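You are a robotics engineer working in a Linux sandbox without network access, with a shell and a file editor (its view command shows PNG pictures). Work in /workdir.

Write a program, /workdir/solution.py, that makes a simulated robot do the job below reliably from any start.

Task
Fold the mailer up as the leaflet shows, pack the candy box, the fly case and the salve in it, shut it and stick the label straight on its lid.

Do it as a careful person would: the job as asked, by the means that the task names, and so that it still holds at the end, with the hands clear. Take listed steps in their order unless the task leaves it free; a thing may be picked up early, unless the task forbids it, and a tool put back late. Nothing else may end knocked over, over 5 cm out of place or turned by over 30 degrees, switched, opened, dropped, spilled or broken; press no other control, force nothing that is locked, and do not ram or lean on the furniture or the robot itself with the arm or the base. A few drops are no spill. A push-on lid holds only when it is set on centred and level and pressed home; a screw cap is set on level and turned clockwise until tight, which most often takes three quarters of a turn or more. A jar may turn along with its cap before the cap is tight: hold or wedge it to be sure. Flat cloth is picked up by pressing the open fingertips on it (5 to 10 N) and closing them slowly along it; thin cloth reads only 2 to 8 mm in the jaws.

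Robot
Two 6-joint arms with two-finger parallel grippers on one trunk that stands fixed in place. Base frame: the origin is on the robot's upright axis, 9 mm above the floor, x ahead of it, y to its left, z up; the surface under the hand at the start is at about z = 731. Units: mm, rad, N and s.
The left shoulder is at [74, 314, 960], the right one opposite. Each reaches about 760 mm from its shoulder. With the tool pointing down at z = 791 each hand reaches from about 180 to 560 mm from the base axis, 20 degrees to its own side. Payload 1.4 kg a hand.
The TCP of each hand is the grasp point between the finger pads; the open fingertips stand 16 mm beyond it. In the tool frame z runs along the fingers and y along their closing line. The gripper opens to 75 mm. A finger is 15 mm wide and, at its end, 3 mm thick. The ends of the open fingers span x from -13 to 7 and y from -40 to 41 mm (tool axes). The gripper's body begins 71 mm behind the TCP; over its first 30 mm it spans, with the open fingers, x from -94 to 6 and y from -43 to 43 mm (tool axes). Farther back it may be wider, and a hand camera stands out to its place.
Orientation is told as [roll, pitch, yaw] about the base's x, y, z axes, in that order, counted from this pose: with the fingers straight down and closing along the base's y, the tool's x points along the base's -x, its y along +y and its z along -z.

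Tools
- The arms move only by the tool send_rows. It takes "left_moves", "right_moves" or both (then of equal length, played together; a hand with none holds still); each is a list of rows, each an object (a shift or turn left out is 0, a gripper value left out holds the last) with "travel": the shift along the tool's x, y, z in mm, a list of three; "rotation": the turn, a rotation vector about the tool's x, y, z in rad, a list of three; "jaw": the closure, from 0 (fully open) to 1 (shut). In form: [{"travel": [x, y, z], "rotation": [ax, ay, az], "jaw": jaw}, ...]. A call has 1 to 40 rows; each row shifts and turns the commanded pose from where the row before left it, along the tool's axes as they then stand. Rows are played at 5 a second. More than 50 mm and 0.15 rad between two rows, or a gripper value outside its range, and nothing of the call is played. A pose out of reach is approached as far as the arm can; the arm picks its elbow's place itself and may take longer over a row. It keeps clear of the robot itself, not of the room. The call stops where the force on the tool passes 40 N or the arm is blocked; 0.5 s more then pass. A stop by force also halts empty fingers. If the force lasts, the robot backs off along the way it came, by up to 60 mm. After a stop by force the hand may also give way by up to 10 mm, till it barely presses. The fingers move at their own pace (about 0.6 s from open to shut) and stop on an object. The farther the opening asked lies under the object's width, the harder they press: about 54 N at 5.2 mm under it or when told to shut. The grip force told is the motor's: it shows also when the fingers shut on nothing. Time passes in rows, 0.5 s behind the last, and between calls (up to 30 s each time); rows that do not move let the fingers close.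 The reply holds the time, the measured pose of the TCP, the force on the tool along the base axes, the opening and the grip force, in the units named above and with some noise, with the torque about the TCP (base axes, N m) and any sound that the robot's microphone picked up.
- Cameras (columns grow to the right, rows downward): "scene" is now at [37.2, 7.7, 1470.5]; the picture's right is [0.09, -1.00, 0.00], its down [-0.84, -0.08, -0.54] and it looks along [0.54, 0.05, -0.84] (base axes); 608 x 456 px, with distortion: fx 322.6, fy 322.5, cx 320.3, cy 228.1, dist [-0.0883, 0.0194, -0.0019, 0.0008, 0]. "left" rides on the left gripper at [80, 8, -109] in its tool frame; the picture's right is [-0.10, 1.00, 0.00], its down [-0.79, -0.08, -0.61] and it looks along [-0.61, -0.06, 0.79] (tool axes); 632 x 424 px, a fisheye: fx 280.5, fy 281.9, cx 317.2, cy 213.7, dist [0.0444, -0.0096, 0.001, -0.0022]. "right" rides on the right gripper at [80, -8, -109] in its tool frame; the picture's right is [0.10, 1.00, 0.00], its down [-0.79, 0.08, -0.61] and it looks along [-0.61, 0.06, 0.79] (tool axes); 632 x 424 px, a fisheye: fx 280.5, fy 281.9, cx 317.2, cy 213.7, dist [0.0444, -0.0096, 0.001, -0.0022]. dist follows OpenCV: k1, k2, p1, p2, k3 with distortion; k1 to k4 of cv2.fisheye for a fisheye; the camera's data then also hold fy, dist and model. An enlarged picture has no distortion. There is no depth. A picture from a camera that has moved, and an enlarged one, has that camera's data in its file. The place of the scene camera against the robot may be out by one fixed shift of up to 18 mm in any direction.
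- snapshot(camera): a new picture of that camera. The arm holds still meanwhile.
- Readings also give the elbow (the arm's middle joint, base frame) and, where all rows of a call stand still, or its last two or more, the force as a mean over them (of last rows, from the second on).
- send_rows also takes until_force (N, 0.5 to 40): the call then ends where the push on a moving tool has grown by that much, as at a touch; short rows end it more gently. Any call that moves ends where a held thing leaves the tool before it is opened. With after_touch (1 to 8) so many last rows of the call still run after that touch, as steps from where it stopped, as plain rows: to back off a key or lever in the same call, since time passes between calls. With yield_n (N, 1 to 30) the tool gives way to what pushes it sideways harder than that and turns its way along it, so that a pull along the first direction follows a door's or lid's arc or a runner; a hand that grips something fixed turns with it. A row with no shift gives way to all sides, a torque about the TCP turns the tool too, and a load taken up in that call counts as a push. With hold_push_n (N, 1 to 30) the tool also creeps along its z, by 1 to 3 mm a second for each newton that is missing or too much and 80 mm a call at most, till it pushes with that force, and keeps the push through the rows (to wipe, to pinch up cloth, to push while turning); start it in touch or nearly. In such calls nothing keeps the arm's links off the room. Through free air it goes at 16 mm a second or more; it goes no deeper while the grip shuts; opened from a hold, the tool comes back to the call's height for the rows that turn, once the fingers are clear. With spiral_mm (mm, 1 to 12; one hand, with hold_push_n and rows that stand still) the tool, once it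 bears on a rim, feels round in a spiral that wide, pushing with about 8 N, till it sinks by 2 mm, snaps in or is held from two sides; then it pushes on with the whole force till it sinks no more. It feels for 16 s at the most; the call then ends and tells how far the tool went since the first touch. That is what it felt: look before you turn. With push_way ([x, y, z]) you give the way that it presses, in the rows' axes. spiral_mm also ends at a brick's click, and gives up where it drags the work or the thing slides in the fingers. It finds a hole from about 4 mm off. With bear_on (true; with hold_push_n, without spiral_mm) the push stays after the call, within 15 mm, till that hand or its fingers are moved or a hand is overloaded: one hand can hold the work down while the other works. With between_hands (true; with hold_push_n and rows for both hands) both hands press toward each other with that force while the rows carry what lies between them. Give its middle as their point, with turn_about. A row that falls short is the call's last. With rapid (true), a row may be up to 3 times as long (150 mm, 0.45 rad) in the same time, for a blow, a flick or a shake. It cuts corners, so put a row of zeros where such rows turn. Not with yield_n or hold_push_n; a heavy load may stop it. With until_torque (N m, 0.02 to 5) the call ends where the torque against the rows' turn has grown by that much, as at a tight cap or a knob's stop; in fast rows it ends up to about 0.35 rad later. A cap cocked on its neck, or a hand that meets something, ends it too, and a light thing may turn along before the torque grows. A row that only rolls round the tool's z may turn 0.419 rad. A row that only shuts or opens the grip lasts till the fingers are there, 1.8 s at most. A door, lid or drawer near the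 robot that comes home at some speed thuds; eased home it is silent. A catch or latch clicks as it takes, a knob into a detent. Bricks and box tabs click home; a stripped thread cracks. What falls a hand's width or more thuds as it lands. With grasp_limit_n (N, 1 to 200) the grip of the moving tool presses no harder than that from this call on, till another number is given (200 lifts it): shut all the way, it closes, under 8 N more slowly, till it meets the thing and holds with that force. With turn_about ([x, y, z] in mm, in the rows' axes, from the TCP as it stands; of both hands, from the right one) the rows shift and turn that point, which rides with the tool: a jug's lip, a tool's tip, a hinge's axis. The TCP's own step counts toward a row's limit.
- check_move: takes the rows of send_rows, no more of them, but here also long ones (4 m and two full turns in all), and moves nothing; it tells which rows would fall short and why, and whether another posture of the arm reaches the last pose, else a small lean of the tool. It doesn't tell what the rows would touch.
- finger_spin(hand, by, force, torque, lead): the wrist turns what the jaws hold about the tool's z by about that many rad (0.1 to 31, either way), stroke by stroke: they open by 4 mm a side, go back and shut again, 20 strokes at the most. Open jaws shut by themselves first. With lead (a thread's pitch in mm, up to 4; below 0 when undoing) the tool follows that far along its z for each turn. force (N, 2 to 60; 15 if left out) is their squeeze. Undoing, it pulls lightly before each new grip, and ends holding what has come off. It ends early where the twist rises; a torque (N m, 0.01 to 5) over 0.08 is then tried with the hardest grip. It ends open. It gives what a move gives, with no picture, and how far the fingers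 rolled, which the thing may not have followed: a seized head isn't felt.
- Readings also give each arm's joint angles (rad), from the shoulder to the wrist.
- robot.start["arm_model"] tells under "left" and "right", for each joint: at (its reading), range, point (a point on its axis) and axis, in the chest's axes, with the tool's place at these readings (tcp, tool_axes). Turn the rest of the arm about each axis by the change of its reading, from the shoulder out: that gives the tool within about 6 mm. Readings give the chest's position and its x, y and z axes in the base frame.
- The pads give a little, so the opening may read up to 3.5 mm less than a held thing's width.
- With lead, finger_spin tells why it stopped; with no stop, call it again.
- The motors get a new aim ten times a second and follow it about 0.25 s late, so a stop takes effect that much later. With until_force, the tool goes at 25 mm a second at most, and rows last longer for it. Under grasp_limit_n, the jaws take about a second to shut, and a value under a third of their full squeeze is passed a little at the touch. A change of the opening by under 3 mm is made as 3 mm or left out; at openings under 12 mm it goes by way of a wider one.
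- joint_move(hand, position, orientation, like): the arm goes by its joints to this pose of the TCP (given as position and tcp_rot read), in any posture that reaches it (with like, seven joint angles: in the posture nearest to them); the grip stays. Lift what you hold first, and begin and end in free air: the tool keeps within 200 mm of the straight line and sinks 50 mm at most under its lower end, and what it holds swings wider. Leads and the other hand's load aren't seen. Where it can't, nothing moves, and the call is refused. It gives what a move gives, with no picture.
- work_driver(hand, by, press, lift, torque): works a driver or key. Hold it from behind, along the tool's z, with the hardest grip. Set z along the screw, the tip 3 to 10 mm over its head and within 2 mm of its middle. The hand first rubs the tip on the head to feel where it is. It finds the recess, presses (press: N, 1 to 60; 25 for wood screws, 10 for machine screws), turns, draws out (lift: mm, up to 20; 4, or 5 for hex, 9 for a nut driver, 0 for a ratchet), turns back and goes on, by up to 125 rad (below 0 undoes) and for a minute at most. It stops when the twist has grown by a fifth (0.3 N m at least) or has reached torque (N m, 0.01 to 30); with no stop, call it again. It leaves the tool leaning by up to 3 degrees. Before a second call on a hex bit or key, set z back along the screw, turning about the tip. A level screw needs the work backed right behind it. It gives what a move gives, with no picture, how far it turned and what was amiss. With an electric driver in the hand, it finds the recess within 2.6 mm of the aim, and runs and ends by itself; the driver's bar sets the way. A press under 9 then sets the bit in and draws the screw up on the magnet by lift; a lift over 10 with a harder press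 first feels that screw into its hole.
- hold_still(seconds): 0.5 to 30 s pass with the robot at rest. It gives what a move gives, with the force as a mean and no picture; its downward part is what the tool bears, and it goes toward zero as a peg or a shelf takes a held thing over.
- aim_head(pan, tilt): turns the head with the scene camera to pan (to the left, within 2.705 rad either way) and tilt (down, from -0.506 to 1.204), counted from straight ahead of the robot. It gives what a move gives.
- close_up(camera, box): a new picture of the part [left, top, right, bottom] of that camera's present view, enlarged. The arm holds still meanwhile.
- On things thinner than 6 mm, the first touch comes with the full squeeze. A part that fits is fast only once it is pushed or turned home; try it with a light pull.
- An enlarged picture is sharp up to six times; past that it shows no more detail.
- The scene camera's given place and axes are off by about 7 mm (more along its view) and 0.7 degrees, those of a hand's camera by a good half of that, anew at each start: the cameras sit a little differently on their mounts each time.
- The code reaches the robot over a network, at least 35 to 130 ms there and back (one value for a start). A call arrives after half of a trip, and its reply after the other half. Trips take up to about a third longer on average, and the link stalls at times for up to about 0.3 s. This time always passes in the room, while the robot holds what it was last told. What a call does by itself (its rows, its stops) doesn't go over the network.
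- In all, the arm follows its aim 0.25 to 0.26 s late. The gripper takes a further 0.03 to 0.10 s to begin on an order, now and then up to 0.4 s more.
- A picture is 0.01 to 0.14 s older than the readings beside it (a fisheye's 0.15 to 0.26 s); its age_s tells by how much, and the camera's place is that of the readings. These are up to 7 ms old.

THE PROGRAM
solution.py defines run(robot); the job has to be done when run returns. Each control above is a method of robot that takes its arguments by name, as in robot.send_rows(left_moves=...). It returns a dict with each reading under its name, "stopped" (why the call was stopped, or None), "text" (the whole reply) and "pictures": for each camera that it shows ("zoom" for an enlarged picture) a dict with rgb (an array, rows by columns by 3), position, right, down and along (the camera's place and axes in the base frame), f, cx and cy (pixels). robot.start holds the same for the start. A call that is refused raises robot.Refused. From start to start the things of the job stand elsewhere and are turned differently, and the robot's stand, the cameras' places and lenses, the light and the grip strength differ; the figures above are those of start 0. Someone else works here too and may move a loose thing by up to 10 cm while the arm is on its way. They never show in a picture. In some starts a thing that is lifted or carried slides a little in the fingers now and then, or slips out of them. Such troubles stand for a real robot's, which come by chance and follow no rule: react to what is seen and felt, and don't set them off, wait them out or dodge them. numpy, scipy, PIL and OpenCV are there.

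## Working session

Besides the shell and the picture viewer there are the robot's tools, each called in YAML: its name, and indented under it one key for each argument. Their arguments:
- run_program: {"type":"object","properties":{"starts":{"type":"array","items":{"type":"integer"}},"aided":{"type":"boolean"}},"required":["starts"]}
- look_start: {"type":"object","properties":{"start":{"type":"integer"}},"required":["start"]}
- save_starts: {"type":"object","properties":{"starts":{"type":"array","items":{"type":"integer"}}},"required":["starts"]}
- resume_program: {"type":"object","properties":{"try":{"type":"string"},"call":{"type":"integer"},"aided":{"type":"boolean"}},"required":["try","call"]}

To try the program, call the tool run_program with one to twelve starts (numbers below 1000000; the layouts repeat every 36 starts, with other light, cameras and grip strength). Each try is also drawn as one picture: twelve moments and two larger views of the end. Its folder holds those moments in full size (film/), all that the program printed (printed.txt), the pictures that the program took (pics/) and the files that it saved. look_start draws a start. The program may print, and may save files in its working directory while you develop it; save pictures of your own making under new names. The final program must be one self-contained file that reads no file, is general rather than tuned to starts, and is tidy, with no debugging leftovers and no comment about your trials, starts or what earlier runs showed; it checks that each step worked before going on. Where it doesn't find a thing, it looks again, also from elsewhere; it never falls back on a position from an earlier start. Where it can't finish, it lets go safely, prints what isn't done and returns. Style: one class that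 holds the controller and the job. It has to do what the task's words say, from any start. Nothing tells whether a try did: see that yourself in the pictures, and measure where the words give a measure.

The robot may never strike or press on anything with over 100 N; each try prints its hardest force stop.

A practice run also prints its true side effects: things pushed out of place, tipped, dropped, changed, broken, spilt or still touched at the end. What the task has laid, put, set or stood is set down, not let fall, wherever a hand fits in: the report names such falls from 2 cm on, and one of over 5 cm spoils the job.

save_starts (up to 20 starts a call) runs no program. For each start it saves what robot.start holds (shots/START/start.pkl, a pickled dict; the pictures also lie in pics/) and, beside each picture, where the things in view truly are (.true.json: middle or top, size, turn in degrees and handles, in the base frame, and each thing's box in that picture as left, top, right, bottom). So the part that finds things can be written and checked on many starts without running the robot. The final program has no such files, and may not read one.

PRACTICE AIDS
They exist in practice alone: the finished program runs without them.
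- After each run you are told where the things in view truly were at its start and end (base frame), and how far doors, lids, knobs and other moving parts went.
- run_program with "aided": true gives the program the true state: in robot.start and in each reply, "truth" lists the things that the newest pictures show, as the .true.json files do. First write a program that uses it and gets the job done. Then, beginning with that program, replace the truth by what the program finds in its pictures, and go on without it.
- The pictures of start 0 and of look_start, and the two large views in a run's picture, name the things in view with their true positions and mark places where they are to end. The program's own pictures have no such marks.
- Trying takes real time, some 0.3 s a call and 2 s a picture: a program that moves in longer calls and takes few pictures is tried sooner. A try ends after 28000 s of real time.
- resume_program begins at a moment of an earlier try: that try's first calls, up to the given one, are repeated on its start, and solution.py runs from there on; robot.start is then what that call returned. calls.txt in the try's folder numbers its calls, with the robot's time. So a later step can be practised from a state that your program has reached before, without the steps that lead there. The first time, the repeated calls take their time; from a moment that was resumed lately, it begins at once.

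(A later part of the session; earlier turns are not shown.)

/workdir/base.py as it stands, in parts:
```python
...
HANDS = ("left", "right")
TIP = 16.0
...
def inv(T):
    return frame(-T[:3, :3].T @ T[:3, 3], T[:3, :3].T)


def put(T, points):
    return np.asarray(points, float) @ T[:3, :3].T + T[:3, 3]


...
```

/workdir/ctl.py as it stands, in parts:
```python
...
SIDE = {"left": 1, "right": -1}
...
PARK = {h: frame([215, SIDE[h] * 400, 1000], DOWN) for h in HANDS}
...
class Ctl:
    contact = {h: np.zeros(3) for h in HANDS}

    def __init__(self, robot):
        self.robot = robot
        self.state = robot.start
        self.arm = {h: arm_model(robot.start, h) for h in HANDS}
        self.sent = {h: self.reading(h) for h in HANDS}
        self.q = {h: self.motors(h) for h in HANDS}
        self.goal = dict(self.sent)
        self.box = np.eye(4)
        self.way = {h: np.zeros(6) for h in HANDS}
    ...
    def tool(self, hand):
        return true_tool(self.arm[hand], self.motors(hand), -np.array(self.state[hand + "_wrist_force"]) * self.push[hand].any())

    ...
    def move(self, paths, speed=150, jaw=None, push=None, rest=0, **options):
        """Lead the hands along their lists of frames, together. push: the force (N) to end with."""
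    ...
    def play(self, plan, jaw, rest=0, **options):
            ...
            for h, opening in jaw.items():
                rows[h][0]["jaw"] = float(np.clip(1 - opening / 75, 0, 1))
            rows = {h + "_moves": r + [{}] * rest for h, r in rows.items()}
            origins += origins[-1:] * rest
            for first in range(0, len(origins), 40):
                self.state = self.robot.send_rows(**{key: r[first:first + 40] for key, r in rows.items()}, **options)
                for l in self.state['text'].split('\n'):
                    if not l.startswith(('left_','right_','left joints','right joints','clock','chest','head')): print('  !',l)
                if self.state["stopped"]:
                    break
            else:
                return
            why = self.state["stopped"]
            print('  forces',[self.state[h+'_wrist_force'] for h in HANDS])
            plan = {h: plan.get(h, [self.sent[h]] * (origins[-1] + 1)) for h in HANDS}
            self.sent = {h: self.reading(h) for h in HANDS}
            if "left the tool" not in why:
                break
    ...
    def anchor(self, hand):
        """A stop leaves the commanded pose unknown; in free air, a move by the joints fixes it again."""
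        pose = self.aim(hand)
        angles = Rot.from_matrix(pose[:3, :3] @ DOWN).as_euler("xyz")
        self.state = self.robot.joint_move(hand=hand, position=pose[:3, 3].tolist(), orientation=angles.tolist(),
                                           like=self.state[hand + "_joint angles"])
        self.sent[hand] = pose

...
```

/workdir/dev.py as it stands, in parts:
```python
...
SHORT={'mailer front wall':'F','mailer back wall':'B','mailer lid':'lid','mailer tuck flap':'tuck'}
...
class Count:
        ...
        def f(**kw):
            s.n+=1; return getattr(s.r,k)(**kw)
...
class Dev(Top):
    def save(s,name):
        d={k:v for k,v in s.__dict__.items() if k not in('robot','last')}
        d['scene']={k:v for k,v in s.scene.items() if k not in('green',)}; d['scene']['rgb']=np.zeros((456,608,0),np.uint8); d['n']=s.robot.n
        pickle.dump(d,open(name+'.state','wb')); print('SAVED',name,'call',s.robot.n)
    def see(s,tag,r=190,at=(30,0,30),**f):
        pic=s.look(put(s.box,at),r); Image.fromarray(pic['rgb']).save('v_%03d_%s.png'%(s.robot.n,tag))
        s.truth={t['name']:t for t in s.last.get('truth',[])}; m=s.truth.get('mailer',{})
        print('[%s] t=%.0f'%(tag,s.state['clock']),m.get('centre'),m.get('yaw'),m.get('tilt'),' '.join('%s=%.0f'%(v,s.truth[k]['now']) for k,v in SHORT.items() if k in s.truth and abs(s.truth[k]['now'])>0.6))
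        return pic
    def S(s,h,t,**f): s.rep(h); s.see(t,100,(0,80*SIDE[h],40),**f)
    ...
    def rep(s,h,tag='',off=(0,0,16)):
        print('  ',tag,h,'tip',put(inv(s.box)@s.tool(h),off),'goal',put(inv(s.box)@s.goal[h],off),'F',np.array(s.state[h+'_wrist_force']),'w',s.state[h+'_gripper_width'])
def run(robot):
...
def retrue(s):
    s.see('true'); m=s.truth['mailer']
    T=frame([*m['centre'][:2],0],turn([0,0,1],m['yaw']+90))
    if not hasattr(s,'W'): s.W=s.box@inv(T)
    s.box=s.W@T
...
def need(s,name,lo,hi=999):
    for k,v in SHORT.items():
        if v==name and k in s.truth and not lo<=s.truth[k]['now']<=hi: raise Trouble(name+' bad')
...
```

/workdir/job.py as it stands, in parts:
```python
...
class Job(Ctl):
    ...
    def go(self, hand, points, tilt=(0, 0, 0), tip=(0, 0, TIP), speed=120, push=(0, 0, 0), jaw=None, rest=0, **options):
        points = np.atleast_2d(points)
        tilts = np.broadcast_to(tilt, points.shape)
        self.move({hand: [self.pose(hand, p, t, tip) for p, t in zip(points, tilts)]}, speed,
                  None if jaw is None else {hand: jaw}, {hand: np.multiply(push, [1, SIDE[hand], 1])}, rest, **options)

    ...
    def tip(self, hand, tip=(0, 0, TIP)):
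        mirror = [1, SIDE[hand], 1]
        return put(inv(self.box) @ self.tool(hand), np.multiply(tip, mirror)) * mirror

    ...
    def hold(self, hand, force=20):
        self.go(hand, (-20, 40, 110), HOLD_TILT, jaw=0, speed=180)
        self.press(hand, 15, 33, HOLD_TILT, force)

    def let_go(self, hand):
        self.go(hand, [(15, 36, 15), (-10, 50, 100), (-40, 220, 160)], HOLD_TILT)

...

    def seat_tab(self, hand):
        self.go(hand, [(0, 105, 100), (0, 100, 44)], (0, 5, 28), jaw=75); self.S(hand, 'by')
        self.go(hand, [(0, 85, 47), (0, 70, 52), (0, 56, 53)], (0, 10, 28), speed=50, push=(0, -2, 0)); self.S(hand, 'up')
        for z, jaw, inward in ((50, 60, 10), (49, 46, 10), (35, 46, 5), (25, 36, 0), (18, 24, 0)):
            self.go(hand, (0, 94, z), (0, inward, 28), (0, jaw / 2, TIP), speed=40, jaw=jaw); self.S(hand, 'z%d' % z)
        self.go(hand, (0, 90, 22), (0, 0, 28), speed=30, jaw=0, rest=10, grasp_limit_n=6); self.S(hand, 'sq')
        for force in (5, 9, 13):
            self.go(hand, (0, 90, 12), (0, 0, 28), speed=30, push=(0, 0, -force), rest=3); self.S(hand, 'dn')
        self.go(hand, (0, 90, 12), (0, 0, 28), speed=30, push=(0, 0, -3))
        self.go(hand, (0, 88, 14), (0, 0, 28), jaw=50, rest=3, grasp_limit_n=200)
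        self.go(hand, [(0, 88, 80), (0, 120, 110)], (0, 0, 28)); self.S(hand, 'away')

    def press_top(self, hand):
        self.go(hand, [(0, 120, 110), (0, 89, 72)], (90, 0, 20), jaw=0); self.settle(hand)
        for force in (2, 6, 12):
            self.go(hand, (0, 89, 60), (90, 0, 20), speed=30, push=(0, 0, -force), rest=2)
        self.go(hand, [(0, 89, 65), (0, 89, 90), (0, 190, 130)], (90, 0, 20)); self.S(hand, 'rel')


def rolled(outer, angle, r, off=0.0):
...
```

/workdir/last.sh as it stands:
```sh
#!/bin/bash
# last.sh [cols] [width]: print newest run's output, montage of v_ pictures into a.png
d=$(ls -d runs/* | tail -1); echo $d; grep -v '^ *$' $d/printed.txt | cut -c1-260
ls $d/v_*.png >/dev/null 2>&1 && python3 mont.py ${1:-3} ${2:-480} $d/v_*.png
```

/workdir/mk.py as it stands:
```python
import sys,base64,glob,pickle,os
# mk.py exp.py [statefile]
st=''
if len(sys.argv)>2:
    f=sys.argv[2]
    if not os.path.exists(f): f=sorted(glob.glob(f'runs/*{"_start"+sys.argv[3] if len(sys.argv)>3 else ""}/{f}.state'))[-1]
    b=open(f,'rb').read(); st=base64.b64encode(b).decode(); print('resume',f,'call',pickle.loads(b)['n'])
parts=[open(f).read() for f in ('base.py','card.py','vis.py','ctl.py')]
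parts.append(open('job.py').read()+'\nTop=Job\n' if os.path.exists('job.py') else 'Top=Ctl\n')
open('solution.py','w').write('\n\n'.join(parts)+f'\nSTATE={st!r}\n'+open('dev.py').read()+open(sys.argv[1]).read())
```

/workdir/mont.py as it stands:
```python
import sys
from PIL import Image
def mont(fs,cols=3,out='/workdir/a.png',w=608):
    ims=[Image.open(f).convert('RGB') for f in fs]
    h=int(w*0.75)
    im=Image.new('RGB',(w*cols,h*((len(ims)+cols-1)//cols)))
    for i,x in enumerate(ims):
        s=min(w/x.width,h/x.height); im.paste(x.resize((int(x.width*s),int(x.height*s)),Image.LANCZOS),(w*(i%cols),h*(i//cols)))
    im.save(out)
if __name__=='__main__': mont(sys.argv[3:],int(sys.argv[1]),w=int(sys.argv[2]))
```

```bash
cd /workdir && ./last.sh 6 300 | sed 's/Lfe=[0-9]* //; s/Lo=90 //; s/Lt=87 //; s/Li=92 //; s/, 734.0//' | cut -c1-150
```

```text
runs/060_start29
    right tip [ -36.1 -203.9  117.9] goal [ -30. -200.  120.] F [ 3.1 -0.4 -1. ] w 0.0
    left tip [  0.1 190.7 129.6] goal [  0. 190. 130.] F [ 2.  -2.  -0.7] w 0.0
    right tip [ -34.  -201.9  118.3] goal [ -30. -200.  120.] F [ 1.1  0.1 -0.3] w 0.0
    left tip [  0.2 191.3 129.5] goal [  0. 190. 130.] F [ 1.6 -1.8 -1.2] w 0.0
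[true] t=513 [429.0, -1.0] -89.0 0 Lbe=89 Rfe=-7
   down right tip [ -24.6 -222.7    0.5] goal [ -25.  -220.    -0.5] F [ 0.2 -1.7  8.7] w 0.0
   edge right tip [ -27.1 -216.    -0. ] goal [ -25.  -216.5   -0.5] F [-2.6 -8.3  5.9] w 0.0
   up right tip [ -25.5 -194.9   46.3] goal [ -25.  -195.8   47.9] F [ 0.4 -5.4  1.9] w 0.0
[up] t=530 [431.0, -1.0] -90.0 0 F=88 B=88 Lbe=89 Rfe=-7 Rt=18 Ri=34
    right tip [ -13.2 -124.5   39.5] goal [ -10.  -125.    41.1] F [-1.8 -3.5  1.5] w 0.0
[fold] t=539 [431.0, -1.0] -90.0 0 F=88 B=88 Lbe=89 Rfe=-7 Ro=2 Rt=16 Ri=123
    right tip [ -25.8 -190.7  100. ] goal [ -25. -190.  100.] F [2.2 1.  1.1] w 0.0
[rel] t=541 [431.0, -1.0] -90.0 0 F=88 B=88 lid=-1 Lbe=89 Rfe=-7 Rt=6 Ri=68
SAVED a call 389
[true] t=541 [431.0, -1.0] -90.0 0 F=88 B=88 lid=-1 Lbe=89 Rfe=-7 Rt=6 Ri=68
0:1.0N:23 20:4.0N:16 40:5.0N:-6 60:3.7N:-12 60:1.1N:-8 83:1.5N:-4 106:0.9N:-2 129:0.7N:5 152:1.4N:0 152:1.5N:3     right tip [ 30.2 -63.9  19.1] goal 
[ear] t=561 [429.0, 0.0] -91.0 0 F=88 B=89 Lbe=89 Rfe=-7 Rbe=153 Rw=-1
    right tip [  -1.7 -126.1   71.6] goal [  -0. -125.   75.] F [ 1.7  1.6 -2.5] w 0.0
[rel] t=563 [429.0, 0.0] -91.0 0 F=88 B=89 Lbe=89 Rfe=-7 Rbe=89 Ri=68 Rw=-1
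0:1.0N:-1 20:0.9N:6 40:1.4N:6 60:2.1N:-2 60:1.8N:-3 83:1.5N:0 106:1.6N:-1 129:1.4N:-3 152:1.1N:1 152:1.1N:0     right tip [-30.9 -62.1  19.7] goal [-3
[ear] t=579 [429.0, 0.0] -91.0 0 F=90 B=89 Lbe=89 Rfe=159 Rbe=89 Rt=4
    right tip [   0.3 -135.5   94. ] goal [   0. -135.   95.] F [ 3.7  1.2 -0.3] w 0.0
[rel] t=581 [429.0, 0.0] -91.0 0 F=90 B=89 Lbe=89 Rfe=93 Rbe=89 Ri=68 Rw=-1
19:3.0N:1 38:3.4N:4 56:4.5N:-6 75:3.3N:-5 94:2.6N:4 94:3.1N:5     right tip [  0.9 -92.9 101.5] goal [  0.  -89.   99.8] F [-0.9 -4.5  0.9] w 2.2
[pull] t=598 [429.0, -1.0] -91.0 0 F=90 B=88 Lbe=89 Ro=90 Rt=3 Ri=-3 Rw=-1
SAVED b call 434
[true] t=603 [430.0, -1.0] -91.0 0 F=90 B=88 lid=-2 Lbe=89 Rt=5 Ri=24 Rw=-1
    right tip [  5.7 -90.   27.6] goal [ -0.  -89.5  18. ] F [-0.6 -0.3  4.7] w 7.9
[sq] t=618 [430.0, -1.0] -91.0 0 F=90 B=88 Lbe=89 Rfe=90 Rbe=90 Ro=90 Rt=56 Ri=123
    right tip [  -0.8 -149.5  109.5] goal [  -0. -150.  110.] F [ 4.2  3.7 -1.7] w 74.9
[arch] t=621 [430.0, -1.0] -91.0 0 F=90 B=88 Lbe=89 Ro=52 Rt=28 Ri=69 Rw=-1
SAVED c call 450
[true] t=622 [430.0, -1.0] -91.0 0 F=90 B=88 Lbe=89 Ro=52 Rt=28 Ri=69 Rw=-1
    right tip [ -3.  -89.5  65. ] goal [ -0.  -88.9  62.8] F [-3.5 -5.   6.1] w 0.0
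[up] t=630 [430.0, -1.0] -91.0 0 F=90 B=88 Lbe=89 Rfe=90 Rbe=90 Ro=90 Rt=44 Ri=69
    right tip [ -1.1 -84.3  61.3] goal [ -0. -89.  60.] F [-1.7 -2.4 13.9] w 0.0
[top] t=644 [430.0, -1.0] -91.0 0 F=90 B=88 lid=-1 Rfe=90 Rbe=90 Ro=90 Rt=93 Ri=67 Rw=-1
    right tip [   0.1 -150.6  109.1] goal [  -0. -150.  110.] F [ 2.7  2.3 -1.2] w 0.0
[rel] t=647 [431.0, 0.0] -91.0 0 lid=-1 Rfe=89 Rbe=89 Ro=52 Rt=54 Ri=64 Rw=-1
SAVED d call 464
[true] t=649 [431.0, 0.0] -91.0 0 lid=-1 Rfe=89 Rbe=89 Ro=52 Rt=54 Ri=64 Rw=-1
    right tip [  -0.5 -101.    44. ] goal [  -0. -100.   44.] F [0.1 0.6 3.2] w 74.9
[by] t=658 [432.0, 0.0] -92.0 0 B=88 Lbe=89 Rfe=89 Rbe=89 Ro=52 Rt=54 Ri=64
    right tip [ -2.3 -59.4  51.3] goal [ -0. -56.  53.] F [-3.7 -5.2  1.9] w 74.9
[up] t=660 [432.0, 0.0] -92.0 0 B=88 Lbe=89 Rfe=90 Rbe=90 Ro=90 Rt=54 Ri=64
    right tip [ -3.1 -70.4  50.7] goal [ -0.  -64.5  55.2] F [ 0.7  0.7 -1.4] w 60.1
[z50] t=662 [432.0, 0.0] -92.0 0 B=88 Lbe=89 Rfe=90 Rbe=89 Ro=81 Rt=54 Ri=64
    right tip [ -2.2 -77.2  49.6] goal [ -0.  -71.3  53. ] F [1.3 0.9 0.7] w 46.1
[z49] t=663 [432.0, 0.0] -92.0 0 B=88 Lbe=89 Rfe=90 Rbe=89 Ro=83 Rt=54 Ri=65
    right tip [ -1.1 -75.5  37.6] goal [ -0.  -71.1  37. ] F [-3.7 -3.1  2.1] w 46.1
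[z35] t=664 [432.0, 0.0] -92.0 0 B=88 Lbe=89 Rfe=90 Rbe=89 Ro=84 Rt=57 Ri=75
    right tip [ -0.1 -78.1  26.5] goal [  0. -76.  25.] F [ 0.4 -1.7  0.7] w 36.4
[z25] t=665 [432.0, 0.0] -92.0 0 B=88 Lbe=89 Rfe=90 Rbe=89 Ro=87 Rt=64 Ri=84
    right tip [  2.5 -84.   19.9] goal [ -0. -82.  18.] F [-0.1 -0.3  1.4] w 24.1
[z18] t=667 [432.0, 1.0] -92.0 0 B=88 Lbe=89 Rfe=89 Rbe=89 Ro=89 Rt=70 Ri=94
    right tip [  1.7 -90.1  20.5] goal [ -0. -90.  22.] F [0.7 0.7 0.3] w 8.6
[sq] t=670 [432.0, 1.0] -92.0 0 B=88 Lbe=89 Rfe=90 Rbe=90 Ro=90 Rt=71 Ri=109
    right tip [  2.4 -85.9  21.1] goal [ -0. -90.  12.] F [-1.4  1.1 12.3] w 8.6
[dn] t=672 [432.0, 1.0] -92.0 0 B=88 Lbe=89 Rfe=90 Rbe=90 Ro=90 Rt=71 Ri=109
    right tip [  2.5 -86.1  20.9] goal [ -0. -90.  12.] F [-2.  -0.2 16.4] w 8.6
[dn] t=674 [432.0, 1.0] -92.0 0 B=88 Lbe=89 Rfe=90 Rbe=90 Ro=90 Rt=71 Ri=109
    right tip [  3.  -89.1  20.1] goal [ -0. -90.  12.] F [-2.2 -1.5 19.1] w 8.6
[dn] t=675 [432.0, 1.0] -92.0 0 B=88 Lbe=89 Rfe=90 Rbe=90 Ro=90 Rt=71 Ri=109
    right tip [  -0.5 -121.2  110.4] goal [  -0. -120.  110.] F [ 4.4  3.5 -1. ] w 50.0
[away] t=680 [432.0, 1.0] -92.0 0 F=90 B=88 Lbe=89 Ro=90 Rt=69 Ri=109 Rw=-1
[true] t=683 [432.0, 1.0] -92.0 0 F=90 B=88 lid=-2 Rfe=89 Rbe=89 Ro=52 Rt=49 Ri=68 Rw=-1
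    right tip [   0.8 -190.1  129.9] goal [  -0. -190.  130.] F [2.4 2.5 0.7] w 0.0
[rel] t=694 [432.0, 1.0] -92.0 0 lid=-1 Rfe=89 Rbe=89 Ro=51 Rt=51 Ri=69 Rw=-1
[done] t=698 [432.0, 1.0] -92.0 0 Rfe=89 Ro=51 Rt=51 Ri=69 Rw=-1
SAVED e call 505
```

```bash
cd /workdir; sed -n '/^def exp/,$p' runs/054*/solution.py; grep -v '^ *$' runs/054*/printed.txt | cut -c1-170; python3 mont.py 3 520 runs/060*/v_*z18.png runs/060*/v_48*sq.png $(ls runs/060*/v_*dn.png | tail -1) $(ls runs/054*/v_*.png | head -6)
```

```text
def exp(j):
    L,R='left','right'
    S=lambda t,**f: (j.rep(L),j.see(t,90,(0,80,40),**f))
    j.go(R,(15,33,1.5),(0,20,33),push=(0,0,-5))
    j.go(L,(0,90,22),(0,0,28),speed=30,jaw=0,rest=10,grasp_limit_n=6); S('sq')
    for f in (5,9,13,17,21):
        j.go(L,(0,90,12),(0,0,28),speed=30,push=(0,0,-f),rest=3); S('dn%d'%f)
    j.go(L,(0,90,12),(0,0,28),speed=30,push=(0,0,-3))
    j.go(L,(0,88,14),(0,0,28),jaw=60,rest=3); S('open')
    j.go(L,[(0,88,80),(0,120,110)],(0,0,28)); S('away')
    j.move({R:[j.pose(R,p,(0,22,33)) for p in [(15,40,15),(-10,60,100),(-30,200,120)]]})
    j.go(L,[(0,120,110),(0,89,72)],(90,0,20),jaw=0,grasp_limit_n=200); j.settle(L); S('above')
    j.save('a')
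    for f in (2,6,12):
        j.go(L,(0,89,60),(90,0,20),speed=30,push=(0,0,-f),rest=5); S('p%d'%f)
    j.go(L,[(0,89,65),(0,89,90),(0,190,130)],(90,0,20)); j.wait(10); S('rel')
    j.save('b')
    left tip [-2.5 92.3 19.9] goal [-0. 90. 22.] F [ 1.8 -1.6 -0.8] w 9.0 dq [  2.  13.  -2. -10.   5.   5.]
[sq] t=468 [430.0, -1.0, 734.0] -89.0 0 F=84 B=85 Lfe=90 Lo=90 Lt=69 Li=111 Rfe=-7 Rbe=-10
    left tip [-0.7 93.2 17.9] goal [-0. 90. 12.] F [-1.2  1.   8.8] w 9.4 dq [  1. -58. -19.  -6.  10.   8.]
[dn5] t=470 [430.0, -1.0, 734.0] -89.0 0 F=84 B=85 Lfe=90 Lo=90 Lt=73 Li=107 Rfe=-7 Rbe=-10
    left tip [-2.4 89.1 12.9] goal [-0. 90. 12.] F [-0.4 -2.1  9.3] w 9.4 dq [  1. -65. -27. -55.  15.  11.]
[dn9] t=472 [430.0, -1.0, 734.0] -89.0 0 F=84 B=85 Lfe=90 Lo=90 Lt=75 Li=105 Rfe=-7 Rbe=-10
    left tip [-3.6 88.5  7.3] goal [-0. 90. 12.] F [ 0.8 -2.3 11. ] w 9.4 dq [   0.  -69.  -39. -101.   12.   11.]
[dn13] t=473 [430.0, 0.0, 734.0] -89.0 0 F=84 B=85 Lfe=90 Lo=90 Lt=78 Li=102 Rfe=-7 Rbe=-10
    left tip [ 0.3 87.2  9.2] goal [-0. 90. 12.] F [ 2.8 -2.4 15.2] w 9.4 dq [   0.  -87.  -50. -130.   20.   11.]
[dn17] t=475 [430.0, 0.0, 734.0] -89.0 0 F=84 B=85 Lfe=89 Lo=90 Lt=78 Li=102 Rfe=-7 Rbe=-10
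    left tip [-3.  89.1  7. ] goal [-0. 90. 12.] F [ 0.5 -1.2 18.8] w 9.4 dq [   0. -106.  -61. -153.   23.   12.]
[dn21] t=477 [430.0, 0.0, 734.0] -89.0 0 F=84 B=85 Lfe=89 Lo=90 Lt=78 Li=102 Rfe=-7 Rbe=-10
    left tip [-2.4 90.1 12.2] goal [ 0. 88. 14.] F [-0.5  0.5 -1.5] w 60.1 dq [ -5.  15.   9.  -0. -11.  -5.]
[open] t=480 [430.0, 0.0, 734.0] -89.0 0 F=84 B=85 Lfe=89 Lo=90 Lt=76 Li=103 Rfe=-7 Rbe=-10
    left tip [ -1.3 122.2 110.1] goal [ -0. 120. 110.] F [ 2.4 -3.5 -0.1] w 60.1 dq [ 1.  8. -4. -7.  7.  7.]
[away] t=481 [430.0, 0.0, 734.0] -89.0 0 F=84 B=85 Lfe=89 Lo=90 Lt=76 Li=103 Rfe=-7 Rbe=-10
    left tip [ 1.  87.4 72.2] goal [ 0. 89. 72.] F [-1.4  2.   0.4] w 0.0 dq [-4. 14.  8.  6.  4.  2.]
[above] t=492 [429.0, -1.0, 734.0] -89.0 0 F=84 B=85 Lfe=89 Lo=90 Lt=76 Li=103 Rfe=-7
SAVED a call 363
  ! heard: click
    left tip [-2.8 87.7 63.3] goal [ 0. 89. 60.] F [-1.   0.1  4.9] w 0.0 dq [ -2. -33.  -9.  12.  12.  -4.]
[p2] t=494 [429.0, -1.0, 734.0] -89.0 0 F=88 B=88 Lfe=89 Lo=90 Lt=80 Li=99 Rfe=-7
    left tip [-2.7 87.3 63.3] goal [ 0. 89. 60.] F [-2.3  0.8 10.3] w 0.0 dq [ -3. -53. -20.  -8.  36. -17.]
[p6] t=496 [429.0, -1.0, 734.0] -89.0 0 F=88 B=88 Lfe=90 Lo=90 Lt=81 Li=98 Rfe=-7
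    left tip [-1.4 86.2 63. ] goal [ 0. 89. 60.] F [-0.4 -1.  14.2] w 0.0 dq [ -4. -81. -36. -37.  70. -27.]
[p12] t=498 [429.0, -1.0, 734.0] -89.0 0 F=88 B=88 Lfe=90 Lo=90 Lt=88 Li=92 Rfe=-7
    left tip [  0.1 190.7 129.6] goal [  0. 190. 130.] F [ 2.  -2.  -0.7] w 0.0 dq [  3.  19. -16.  -1.  10.   5.]
[rel] t=512 [429.0, -1.0, 734.0] -89.0 0 Lfe=89 Lo=90 Lt=87 Li=92 Rfe=-7
SAVED b call 372
```

View /workdir/a.png

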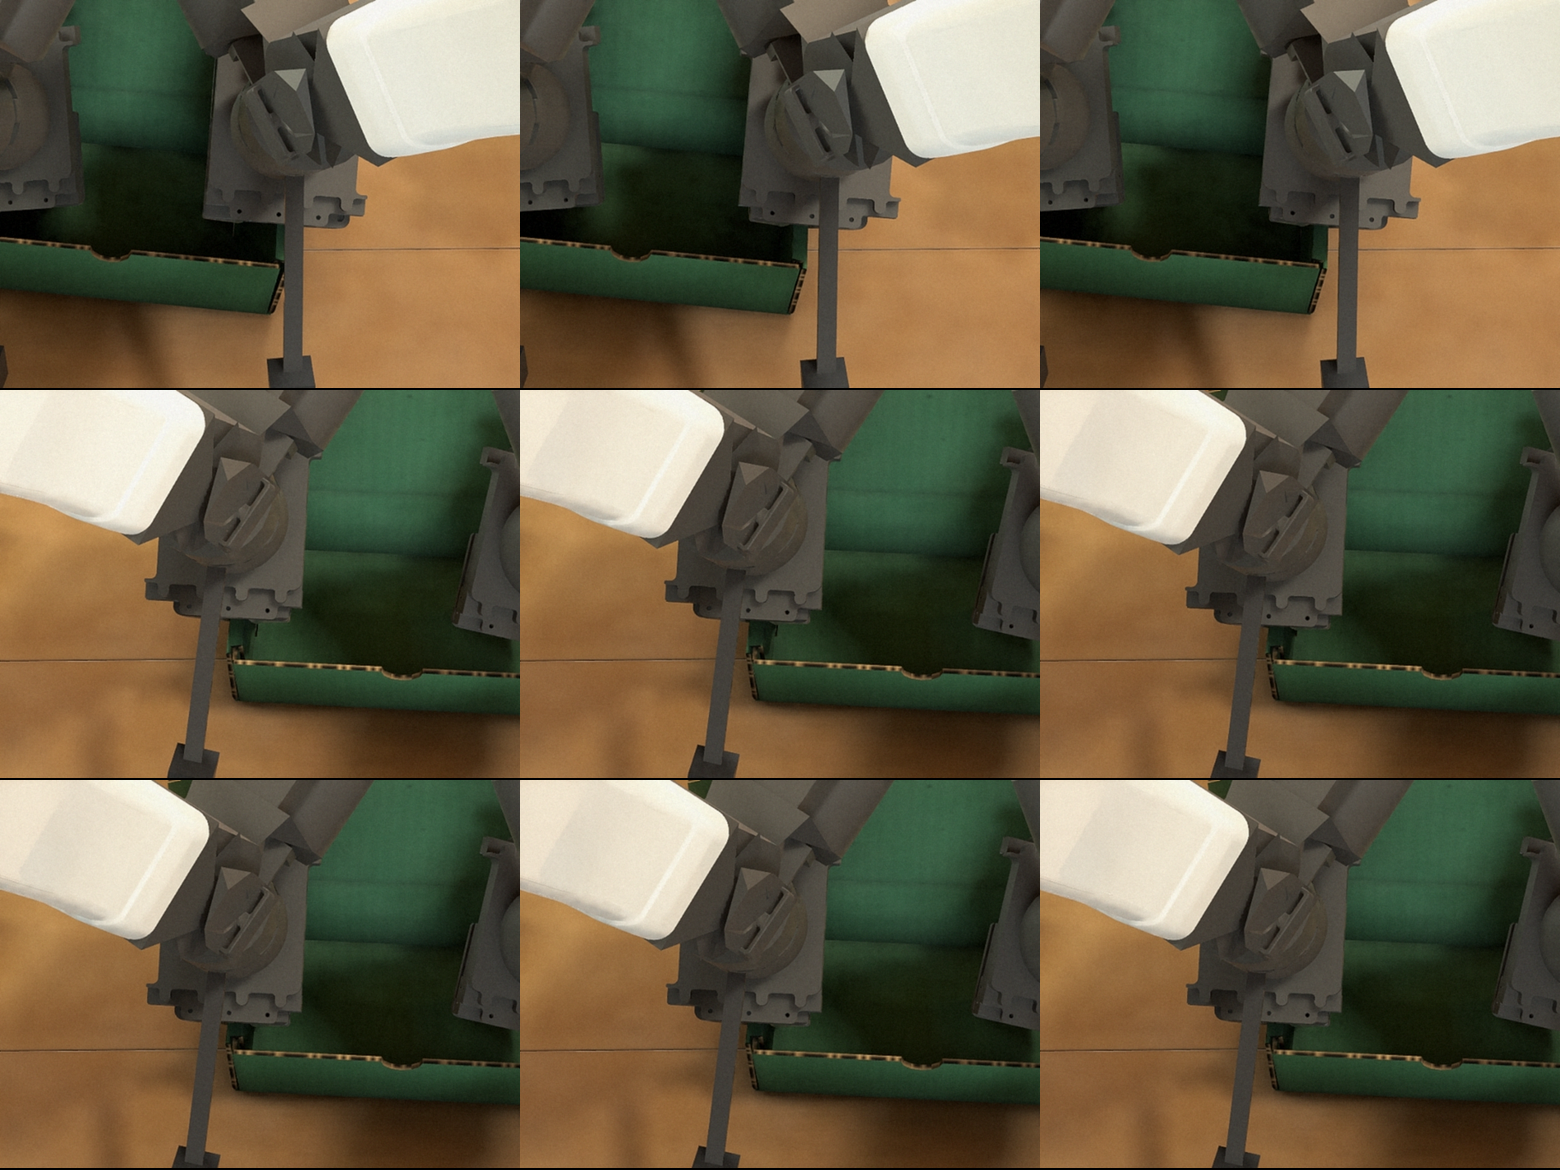

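```bash
cd /workdir && python3 - <<'E'
s=open('/workdir/job.py').read()
a=s.index('    def seat_tab'); b=s.index('    def press_top')
s=s[:a]+'''    def seat_tab(self, hand):
        self.go(hand, [(0, 105, 100), (0, 100, 44)], (0, 5, 28), jaw=75)
        self.go(hand, [(0, 85, 47), (0, 70, 52), (0, 56, 53)], (0, 10, 28), speed=50, push=(0, -2, 0))
        for z, jaw, inward in ((49, 46, 10), (35, 46, 5), (25, 36, 0), (22, 22, 0)):
            self.go(hand, (0, 92, z), (0, inward, 28), (0, jaw / 2, TIP), speed=40, jaw=jaw)
        self.go(hand, (0, 90, 32), (0, 0, 28), speed=30, jaw=14, rest=2); self.S(hand, 'w14')
        self.save('s')
        self.go(hand, (0, 90, 32), (0, 0, 28), speed=30, jaw=0, rest=5, grasp_limit_n=6); self.S(hand, 'sq')
        self.clicks = 0
        for force in (10, 15, 20, 24):
            z = self.tip(hand)[2]
            self.go(hand, [(0, 90, z - 2)] * 3, [(0, 0, a) for a in (28, 35, 26)], speed=40, push=(0, 0, -force)); self.S(hand, 'dn')
            if self.clicks or self.tip(hand)[2] < 9:
                break
        self.go(hand, (0, 90, self.tip(hand)[2]), (0, 0, 28), speed=30, push=(0, 0, -1), rest=1)
        self.go(hand, (0, 88, 25), (0, 0, 28), jaw=50, rest=3, grasp_limit_n=200)
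        self.go(hand, [(0, 88, 80), (0, 120, 110)], (0, 0, 28)); self.S(hand, 'away')

'''+s[b:]
open('/workdir/job.py','w').write(s)
s=open('/workdir/ctl.py').read()
s=s.replace('''                if self.state["stopped"]:
                    break''','''                self.clicks += "heard: click" in self.state["text"]
                if self.state["stopped"]:
                    break''').replace('''    contact = {h: np.zeros(3) for h in HANDS}
''','''    contact = {h: np.zeros(3) for h in HANDS}
    clicks = 0
''')
open('/workdir/ctl.py','w').write(s)
s=open('/workdir/dev.py').read()
s=s.replace('''        print('[%s] t=%.0f'%(tag,s.state['clock']),m.get('centre'),m.get('yaw'),m.get('tilt'),' '.join('%s=%.0f'%(v,s.truth[k]['now']) for k,v in SHORT.items() if k in s.truth and abs(s.truth[k]['now'])>0.6))''','''        old=s.__dict__.setdefault('told',{}); new={v:s.truth[k]['now'] for k,v in SHORT.items() if k in s.truth and abs(s.truth[k]['now']-old.get(v,0))>1.5}
        if m: new.update({k:v for k,v in zip(('x','y','z','yaw','tilt'),(*m['centre'],m['yaw']+90,m['tilt'])) if abs(v-old.get(k,0))>1.5})
        old.update(new); print('[%s] %.0f'%(tag,s.state['clock']),' '.join('%s=%.0f'%kv for kv in new.items()))''')
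s=s.replace('''        print('  ',tag,h,'tip',put(inv(s.box)@s.tool(h),off),'goal',put(inv(s.box)@s.goal[h],off),'F',np.array(s.state[h+'_wrist_force']),'w',s.state[h+'_gripper_width'])''','''        m=np.array([1,SIDE[h],1]); f=lambda v:','.join('%.0f'%x for x in v*m); t=put(inv(s.box)@s.tool(h),off)
        print(tag,h[0].upper(),f(t),'err',f(t-put(inv(s.box)@s.goal[h],off)),'F',f(np.array(s.state[h+'_wrist_force'])),'w',s.state[h+'_gripper_width'],end=' ')''')
open('/workdir/dev.py','w').write(s)
E
cat > e.py <<'E'
def exp(j):
    L,R='left','right'
    j.retrue()
    j.hold(L,8)
    j.seat_tab(R)
    j.let_go(L)
    j.retrue()
    j.anchor(R)
    j.need('Ro',85)
    j.press_top(R)
    j.move(PARK,220); j.see('done')
    j.save('e')
E
python3 mk.py e.py runs/060_start29/d.state
```

```text
resume runs/060_start29/d.state call 464
```

resume_program:
  try: "060_start29"
  call: 464
  aided: true

```text
start 29: the program ran to its end; ended at 686 s after 30 calls; force stops 0; side effects: none; picture: runs/061_start29/film.png
truly, at the start (base frame, mm): mailer middle [408.0, -18.0, 734.0], turned -73.0 degrees; candy box middle [336.0, 391.0, 741.0], turned 1.0 degrees; mailer inside top [412.0, -16.0, 735.0], turned -73.0 degrees; fly case middle [482.0, 298.0, 741.0], turned -116.0 degrees; salve middle [434.0, 437.0, 741.0], turned -89.0 degrees; label middle [574.0, -238.0, 807.0], turned -118.0 degrees; mailer left inner wall middle [354.0, 161.0, 734.0], turned to -0.0 degrees (shut 90.0, open 0.0); mailer left wall top middle [363.0, 131.0, 734.0], turned to -0.0 degrees (shut 90.0, open 0.0); mailer left outer wall middle [372.0, 100.0, 734.0], turned to -0.0 degrees (shut 90.0, open 0.0); mailer left front ear middle [300.0, 67.0, 734.0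], turned to -0.0 degrees (shut 90.0, open 0.0); mailer left back ear middle [451.0, 113.0, 734.0], turned to 0.0 degrees (shut 90.0, open 0.0); mailer left lid wing middle [531.0, 128.0, 734.0], turned to 0.0 degrees (shut 90.0, open 0.0); mailer right front ear middle [365.0, -148.0, 734.0], turned to -0.0 degrees (shut 90.0, open 0.0); mailer right inner wall middle [462.0, -196.0, 734.0], turned to -0.0 degrees (shut 90.0, open 0.0); mailer right wall top middle [453.0, -166.0, 734.0], turned to -0.0 degrees (shut 90.0, open 0.0); mailer front wall middle [331.0, -41.0, 734.0], turned to 0.0 degrees (shut 90.0, open 0.0)
truly, at the end (base frame, mm): mailer middle [432.0, 1.0, 734.0], turned -92.0 degrees; candy box middle [336.0, 391.0, 741.0], turned 1.0 degrees; mailer inside top [436.0, 1.0, 735.0], turned -92.0 degrees; fly case middle [482.0, 298.0, 741.0], turned -116.0 degrees; salve middle [434.0, 437.0, 741.0], turned -89.0 degrees; label middle [574.0, -238.0, 807.0], turned -118.0 degrees; mailer right lid wing middle [485.0, -103.0, 842.0], turned to -1.3 degrees (shut 90.0, open 0.0); mailer right inner wall middle [429.0, -99.0, 791.0], turned to 68.5 degrees (shut 90.0, open 0.0); mailer right wall top middle [428.0, -127.0, 783.0], turned to 49.3 degrees (shut 90.0, open 0.0); mailer right outer wall middle [429.0, -110.0, 757.0], turned to 52.0 degrees (shut 90.0, open 0.0); mailer right front ear middle [400.0, -88.0, 761.0], turned to 88.8 degrees (shut 90.0, open 0.0); mailer lid middle [487.0, 0.0, 841.0], turned to -1.5 degrees (shut 90.0, open 0.0); mailer tuck flap middle [491.0, 0.0, 917.0], turned to -0.0 degrees (shut 90.0, open 0.0); mailer front wall middle [380.0, 2.0, 762.0], turned to 89.8 degrees (shut 90.0, open 0.0); mailer back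 wall middle [484.0, 0.0, 763.0], turned to 88.4 degrees (shut 90.0, open 0.0); mailer left lid wing middle [490.0, 103.0, 842.0], turned to 0.1 degrees (shut 90.0, open 0.0)
truly, parts that move: mailer left inner wall turns from 90 (shut) to 0 (open) degrees: -0 at the start, -0 to 92.1 on the way, 92.1 at the end; mailer left wall top turns from 90 (shut) to 0 (open) degrees: -0 at the start, -0 to 87.4 on the way, 87.2 at the end; mailer left outer wall turns from 90 (shut) to 0 (open) degrees: -0 at the start, -0 to 89.5 on the way, 89.5 at the end; mailer left front ear turns from 90 (shut) to 0 (open) degrees: -0 at the start, -0 to -0 on the way, -0 at the end; mailer left back ear turns from 90 (shut) to 0 (open) degrees: 0 at the start, 0 to 89.4 on the way, 89.4 at the end; mailer left lid wing turns from 90 (shut) to 0 (open) degrees: 0 at the start, 0 to 0.1 on the way, 0.1 at the end; mailer right front ear turns from 90 (shut) to 0 (open) degrees: -0 at the start, -7.1 to 159 on the way, 88.8 at the end; mailer right inner wall turns from 90 (shut) to 0 (open) degrees: -0 at the start, -2.9 to 134 on the way, 68.5 at the end
```

```bash
cd /workdir && ./last.sh 6 300
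```

```text
runs/061_start29
[true] 649 Lt=87 Rfe=89 Rbe=89 Ro=52 Rt=54 Ri=64 x=431 z=734
 R -2,89,29 err -2,-1,-3 F 1,-2,-1 w 14.0 [w14] 666 B=88 Lbe=89 Lo=90 Li=92 Ro=89 Rt=69 Ri=104
SAVED s call 476
 R -2,90,29 err -2,0,-3 F 2,-1,-1 w 8.6 [sq] 668 Ri=111
 R -5,89,26 err -5,-1,-1 F -5,2,11 w 8.6 [dn] 670 
 R -5,88,26 err -5,-2,2 F -5,2,17 w 8.6 [dn] 672 
 R -5,87,25 err -5,-3,1 F -5,0,21 w 8.6 [dn] 674 
 R -4,86,21 err -4,-4,-2 F -4,0,26 w 8.6 [dn] 676 Rt=70
 R 0,119,109 err 0,-1,-1 F 2,-3,0 w 50.4 [away] 681 F=90 Ri=109
[true] 684 Ro=52 Rt=49 Ri=68 yaw=-2
Trouble('Ro bad') [('exp', 834), ('need', 824)]
[err] 686 
```

```bash
cd /workdir && sed -i "s/'w',s.state\[h+'_gripper_width'\],end=' ')/'w',s.state[h+'_gripper_width'],'g%.0f'%s.state[h+'_grip_force'],end=' ')/" dev.py && cat > e.py <<'E'
def exp(j):
    L,R='left','right'; hand=R
    T=(0,0,28)
    j.go(R,(0,90,40),T,speed=30,jaw=14); j.S(R,'up')
    j.go(R,(0,90,40),T,speed=30,jaw=10,rest=3); j.S(R,'w10')
    j.go(R,(0,90,14),T,speed=20,push=(0,0,-3),rest=3); j.S(R,'dn')
    j.go(R,(0,90,14),T,speed=30,jaw=16,rest=3); j.S(R,'w16')
    j.go(R,(0,90,40),T,speed=30); j.S(R,'up')
    j.go(R,(0,90,40),T,speed=30,jaw=0,rest=5,grasp_limit_n=3); j.S(R,'sq3')
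    for f in (4,8,12,16):
        z=j.tip(R)[2]
        j.go(R,(0,90,z-4),T,speed=30,push=(0,0,-f),rest=2); j.S(R,'dn')
        if j.clicks or j.tip(R)[2]<12: break
    j.save('a')
E
python3 mk.py e.py runs/061_start29/s.state
```

```text
resume runs/061_start29/s.state call 476
```

resume_program:
  try: "061_start29"
  call: 476
  aided: true

```text
start 29: the program ran to its end; ended at 682 s after 16 calls; force stops 0; side effects: gift mailer is still touched; gift mailer right side is still touched; gift mailer right inner is still touched; gift mailer lid is still touched; gift mailer left dust is still touched; picture: runs/062_start29/film.png
truly, at the start (base frame, mm): mailer middle [408.0, -18.0, 734.0], turned -73.0 degrees; candy box middle [336.0, 391.0, 741.0], turned 1.0 degrees; mailer inside top [412.0, -16.0, 735.0], turned -73.0 degrees; fly case middle [482.0, 298.0, 741.0], turned -116.0 degrees; salve middle [434.0, 437.0, 741.0], turned -89.0 degrees; label middle [574.0, -238.0, 807.0], turned -118.0 degrees; mailer left inner wall middle [354.0, 161.0, 734.0], turned to -0.0 degrees (shut 90.0, open 0.0); mailer left wall top middle [363.0, 131.0, 734.0], turned to -0.0 degrees (shut 90.0, open 0.0); mailer left outer wall middle [372.0, 100.0, 734.0], turned to -0.0 degrees (shut 90.0, open 0.0); mailer left front ear middle [300.0, 67.0, 734.0], turned to -0.0 degrees (shut 90.0, open 0.0); mailer left back ear middle [451.0, 113.0, 734.0], turned to 0.0 degrees (shut 90.0, open 0.0); mailer left lid wing middle [531.0, 128.0, 734.0], turned to 0.0 degrees (shut 90.0, open 0.0); mailer right front ear middle [365.0, -148.0, 734.0], turned to -0.0 degrees (shut 90.0, open 0.0); mailer right inner wall middle [462.0,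 -196.0, 734.0], turned to -0.0 degrees (shut 90.0, open 0.0); mailer right wall top middle [453.0, -166.0, 734.0], turned to -0.0 degrees (shut 90.0, open 0.0); mailer front wall middle [331.0, -41.0, 734.0], turned to 0.0 degrees (shut 90.0, open 0.0)
truly, at the end (base frame, mm): mailer middle [432.0, 1.0, 734.0], turned -91.0 degrees; candy box middle [336.0, 391.0, 741.0], turned 1.0 degrees; mailer inside top [436.0, 1.0, 735.0], turned -91.0 degrees; fly case middle [482.0, 298.0, 741.0], turned -116.0 degrees; salve middle [434.0, 437.0, 741.0], turned -89.0 degrees; label middle [574.0, -238.0, 807.0], turned -118.0 degrees; mailer right wall top middle [430.0, -89.0, 792.0], turned to 80.2 degrees (shut 90.0, open 0.0); mailer right inner wall middle [430.0, -86.0, 765.0], turned to 100.2 degrees (shut 90.0, open 0.0); mailer right outer wall middle [429.0, -92.0, 763.0], turned to 89.9 degrees (shut 90.0, open 0.0); mailer right front ear middle [400.0, -88.0, 761.0], turned to 89.5 degrees (shut 90.0, open 0.0); mailer right back ear middle [459.0, -90.0, 762.0], turned to 89.5 degrees (shut 90.0, open 0.0); mailer left inner wall middle [434.0, 88.0, 764.0], turned to 92.1 degrees (shut 90.0, open 0.0); mailer left outer wall middle [434.0, 95.0, 763.0], turned to 89.5 degrees (shut 90.0, open 0.0); mailer back wall middle [484.0, 0.0, 763.0], turned to 88.4 degrees (shut 90.0, open 0.0); mailer left wall top middle [434.0, 91.0, 792.0], turned to 87.2 degrees (shut 90.0, open 0.0); mailer front wall middle [380.0, 2.0, 762.0], turned to 89.6 degrees (shut 90.0, open 0.0)
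truly, parts that move: mailer left inner wall turns from 90 (shut) to 0 (open) degrees: -0 at the start, -0 to 92.1 on the way, 92.1 at the end; mailer left wall top turns from 90 (shut) to 0 (open) degrees: -0 at the start, -0 to 87.2 on the way, 87.2 at the end; mailer left outer wall turns from 90 (shut) to 0 (open) degrees: -0 at the start, -0 to 89.5 on the way, 89.5 at the end; mailer left front ear turns from 90 (shut) to 0 (open) degrees: -0 at the start, -0 to -0 on the way, -0 at the end; mailer left back ear turns from 90 (shut) to 0 (open) degrees: 0 at the start, 0 to 0 on the way, 0 at the end; mailer left lid wing turns from 90 (shut) to 0 (open) degrees: 0 at the start, 0 to 0.1 on the way, 0.1 at the end; mailer right front ear turns from 90 (shut) to 0 (open) degrees: -0 at the start, -0 to 90 on the way, 89.5 at the end; mailer right inner wall turns from 90 (shut) to 0 (open) degrees: -0 at the start, -0 to 108.9 on the way, 100.2 at the end
```

```bash
cd /workdir && ./last.sh 6 300
```

```text
runs/062_start29
 R -2,89,35 err -2,-1,-5 F -0,-1,1 w 14.0 g0 [up] 667 F=90
 R -2,90,36 err -2,-0,-4 F 0,-0,0 w 10.4 g1 [w10] 670 Ri=109
 R -4,88,12 err -4,-2,-2 F 0,-1,3 w 9.7 g1 [dn] 673 Rt=75 Ri=105
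 R -4,91,10 err -4,1,-4 F -2,1,1 w 15.5 g0 [w16] 674 
 R -2,90,36 err -2,0,-4 F -1,-1,-2 w 15.5 g0 [up] 676 
 R -1,90,39 err -1,-0,-1 F -0,0,-0 w 9.4 g8 [sq3] 679 
 R -1,87,39 err -1,-3,4 F -2,-0,8 w 9.4 g6 [dn] 681 Rt=78 Ri=102
  ! heard: click
 R -1,87,38 err -1,-3,4 F -0,-0,10 w 9.4 g6 [dn] 682 Rt=80 Ri=100
SAVED a call 492
```

```bash
cd /workdir; cat top.py; python3 top.py; ls *.png
```

```text
exec(open('base.py').read()); exec(open('vis.py').read())
import pickle,json
from PIL import Image
ims=[]
for s in range(36):
    st=pickle.load(open(f'shots/{s}/start.pkl','rb')); pic=st['pictures']['scene']
    m=json.load(open(f'shots/{s}/pics/000_scene.true.json'))['things'][0]
    x,y=np.meshgrid(np.arange(900,50,-5.),np.arange(750,-650,-5.),indexing='ij')
    o=sample(pic['rgb'],project(pic,put(inv(camera_frame(pic)),np.dstack([x,y,0*x+m['foot_top_z'][0]])))).copy()
    for X in range(100,900,100): cv2.line(o,(147,(900-X)//5),(153,(900-X)//5),(255,255,0))
    cv2.putText(o,str(s),(3,15),0,.6,(255,255,255),2); ims.append(o)
Image.fromarray(np.vstack([np.hstack(ims[i:i+6]) for i in range(0,36,6)])).save('a.png')
a.png
b.png
m0.png
m1.png
m2.png
```

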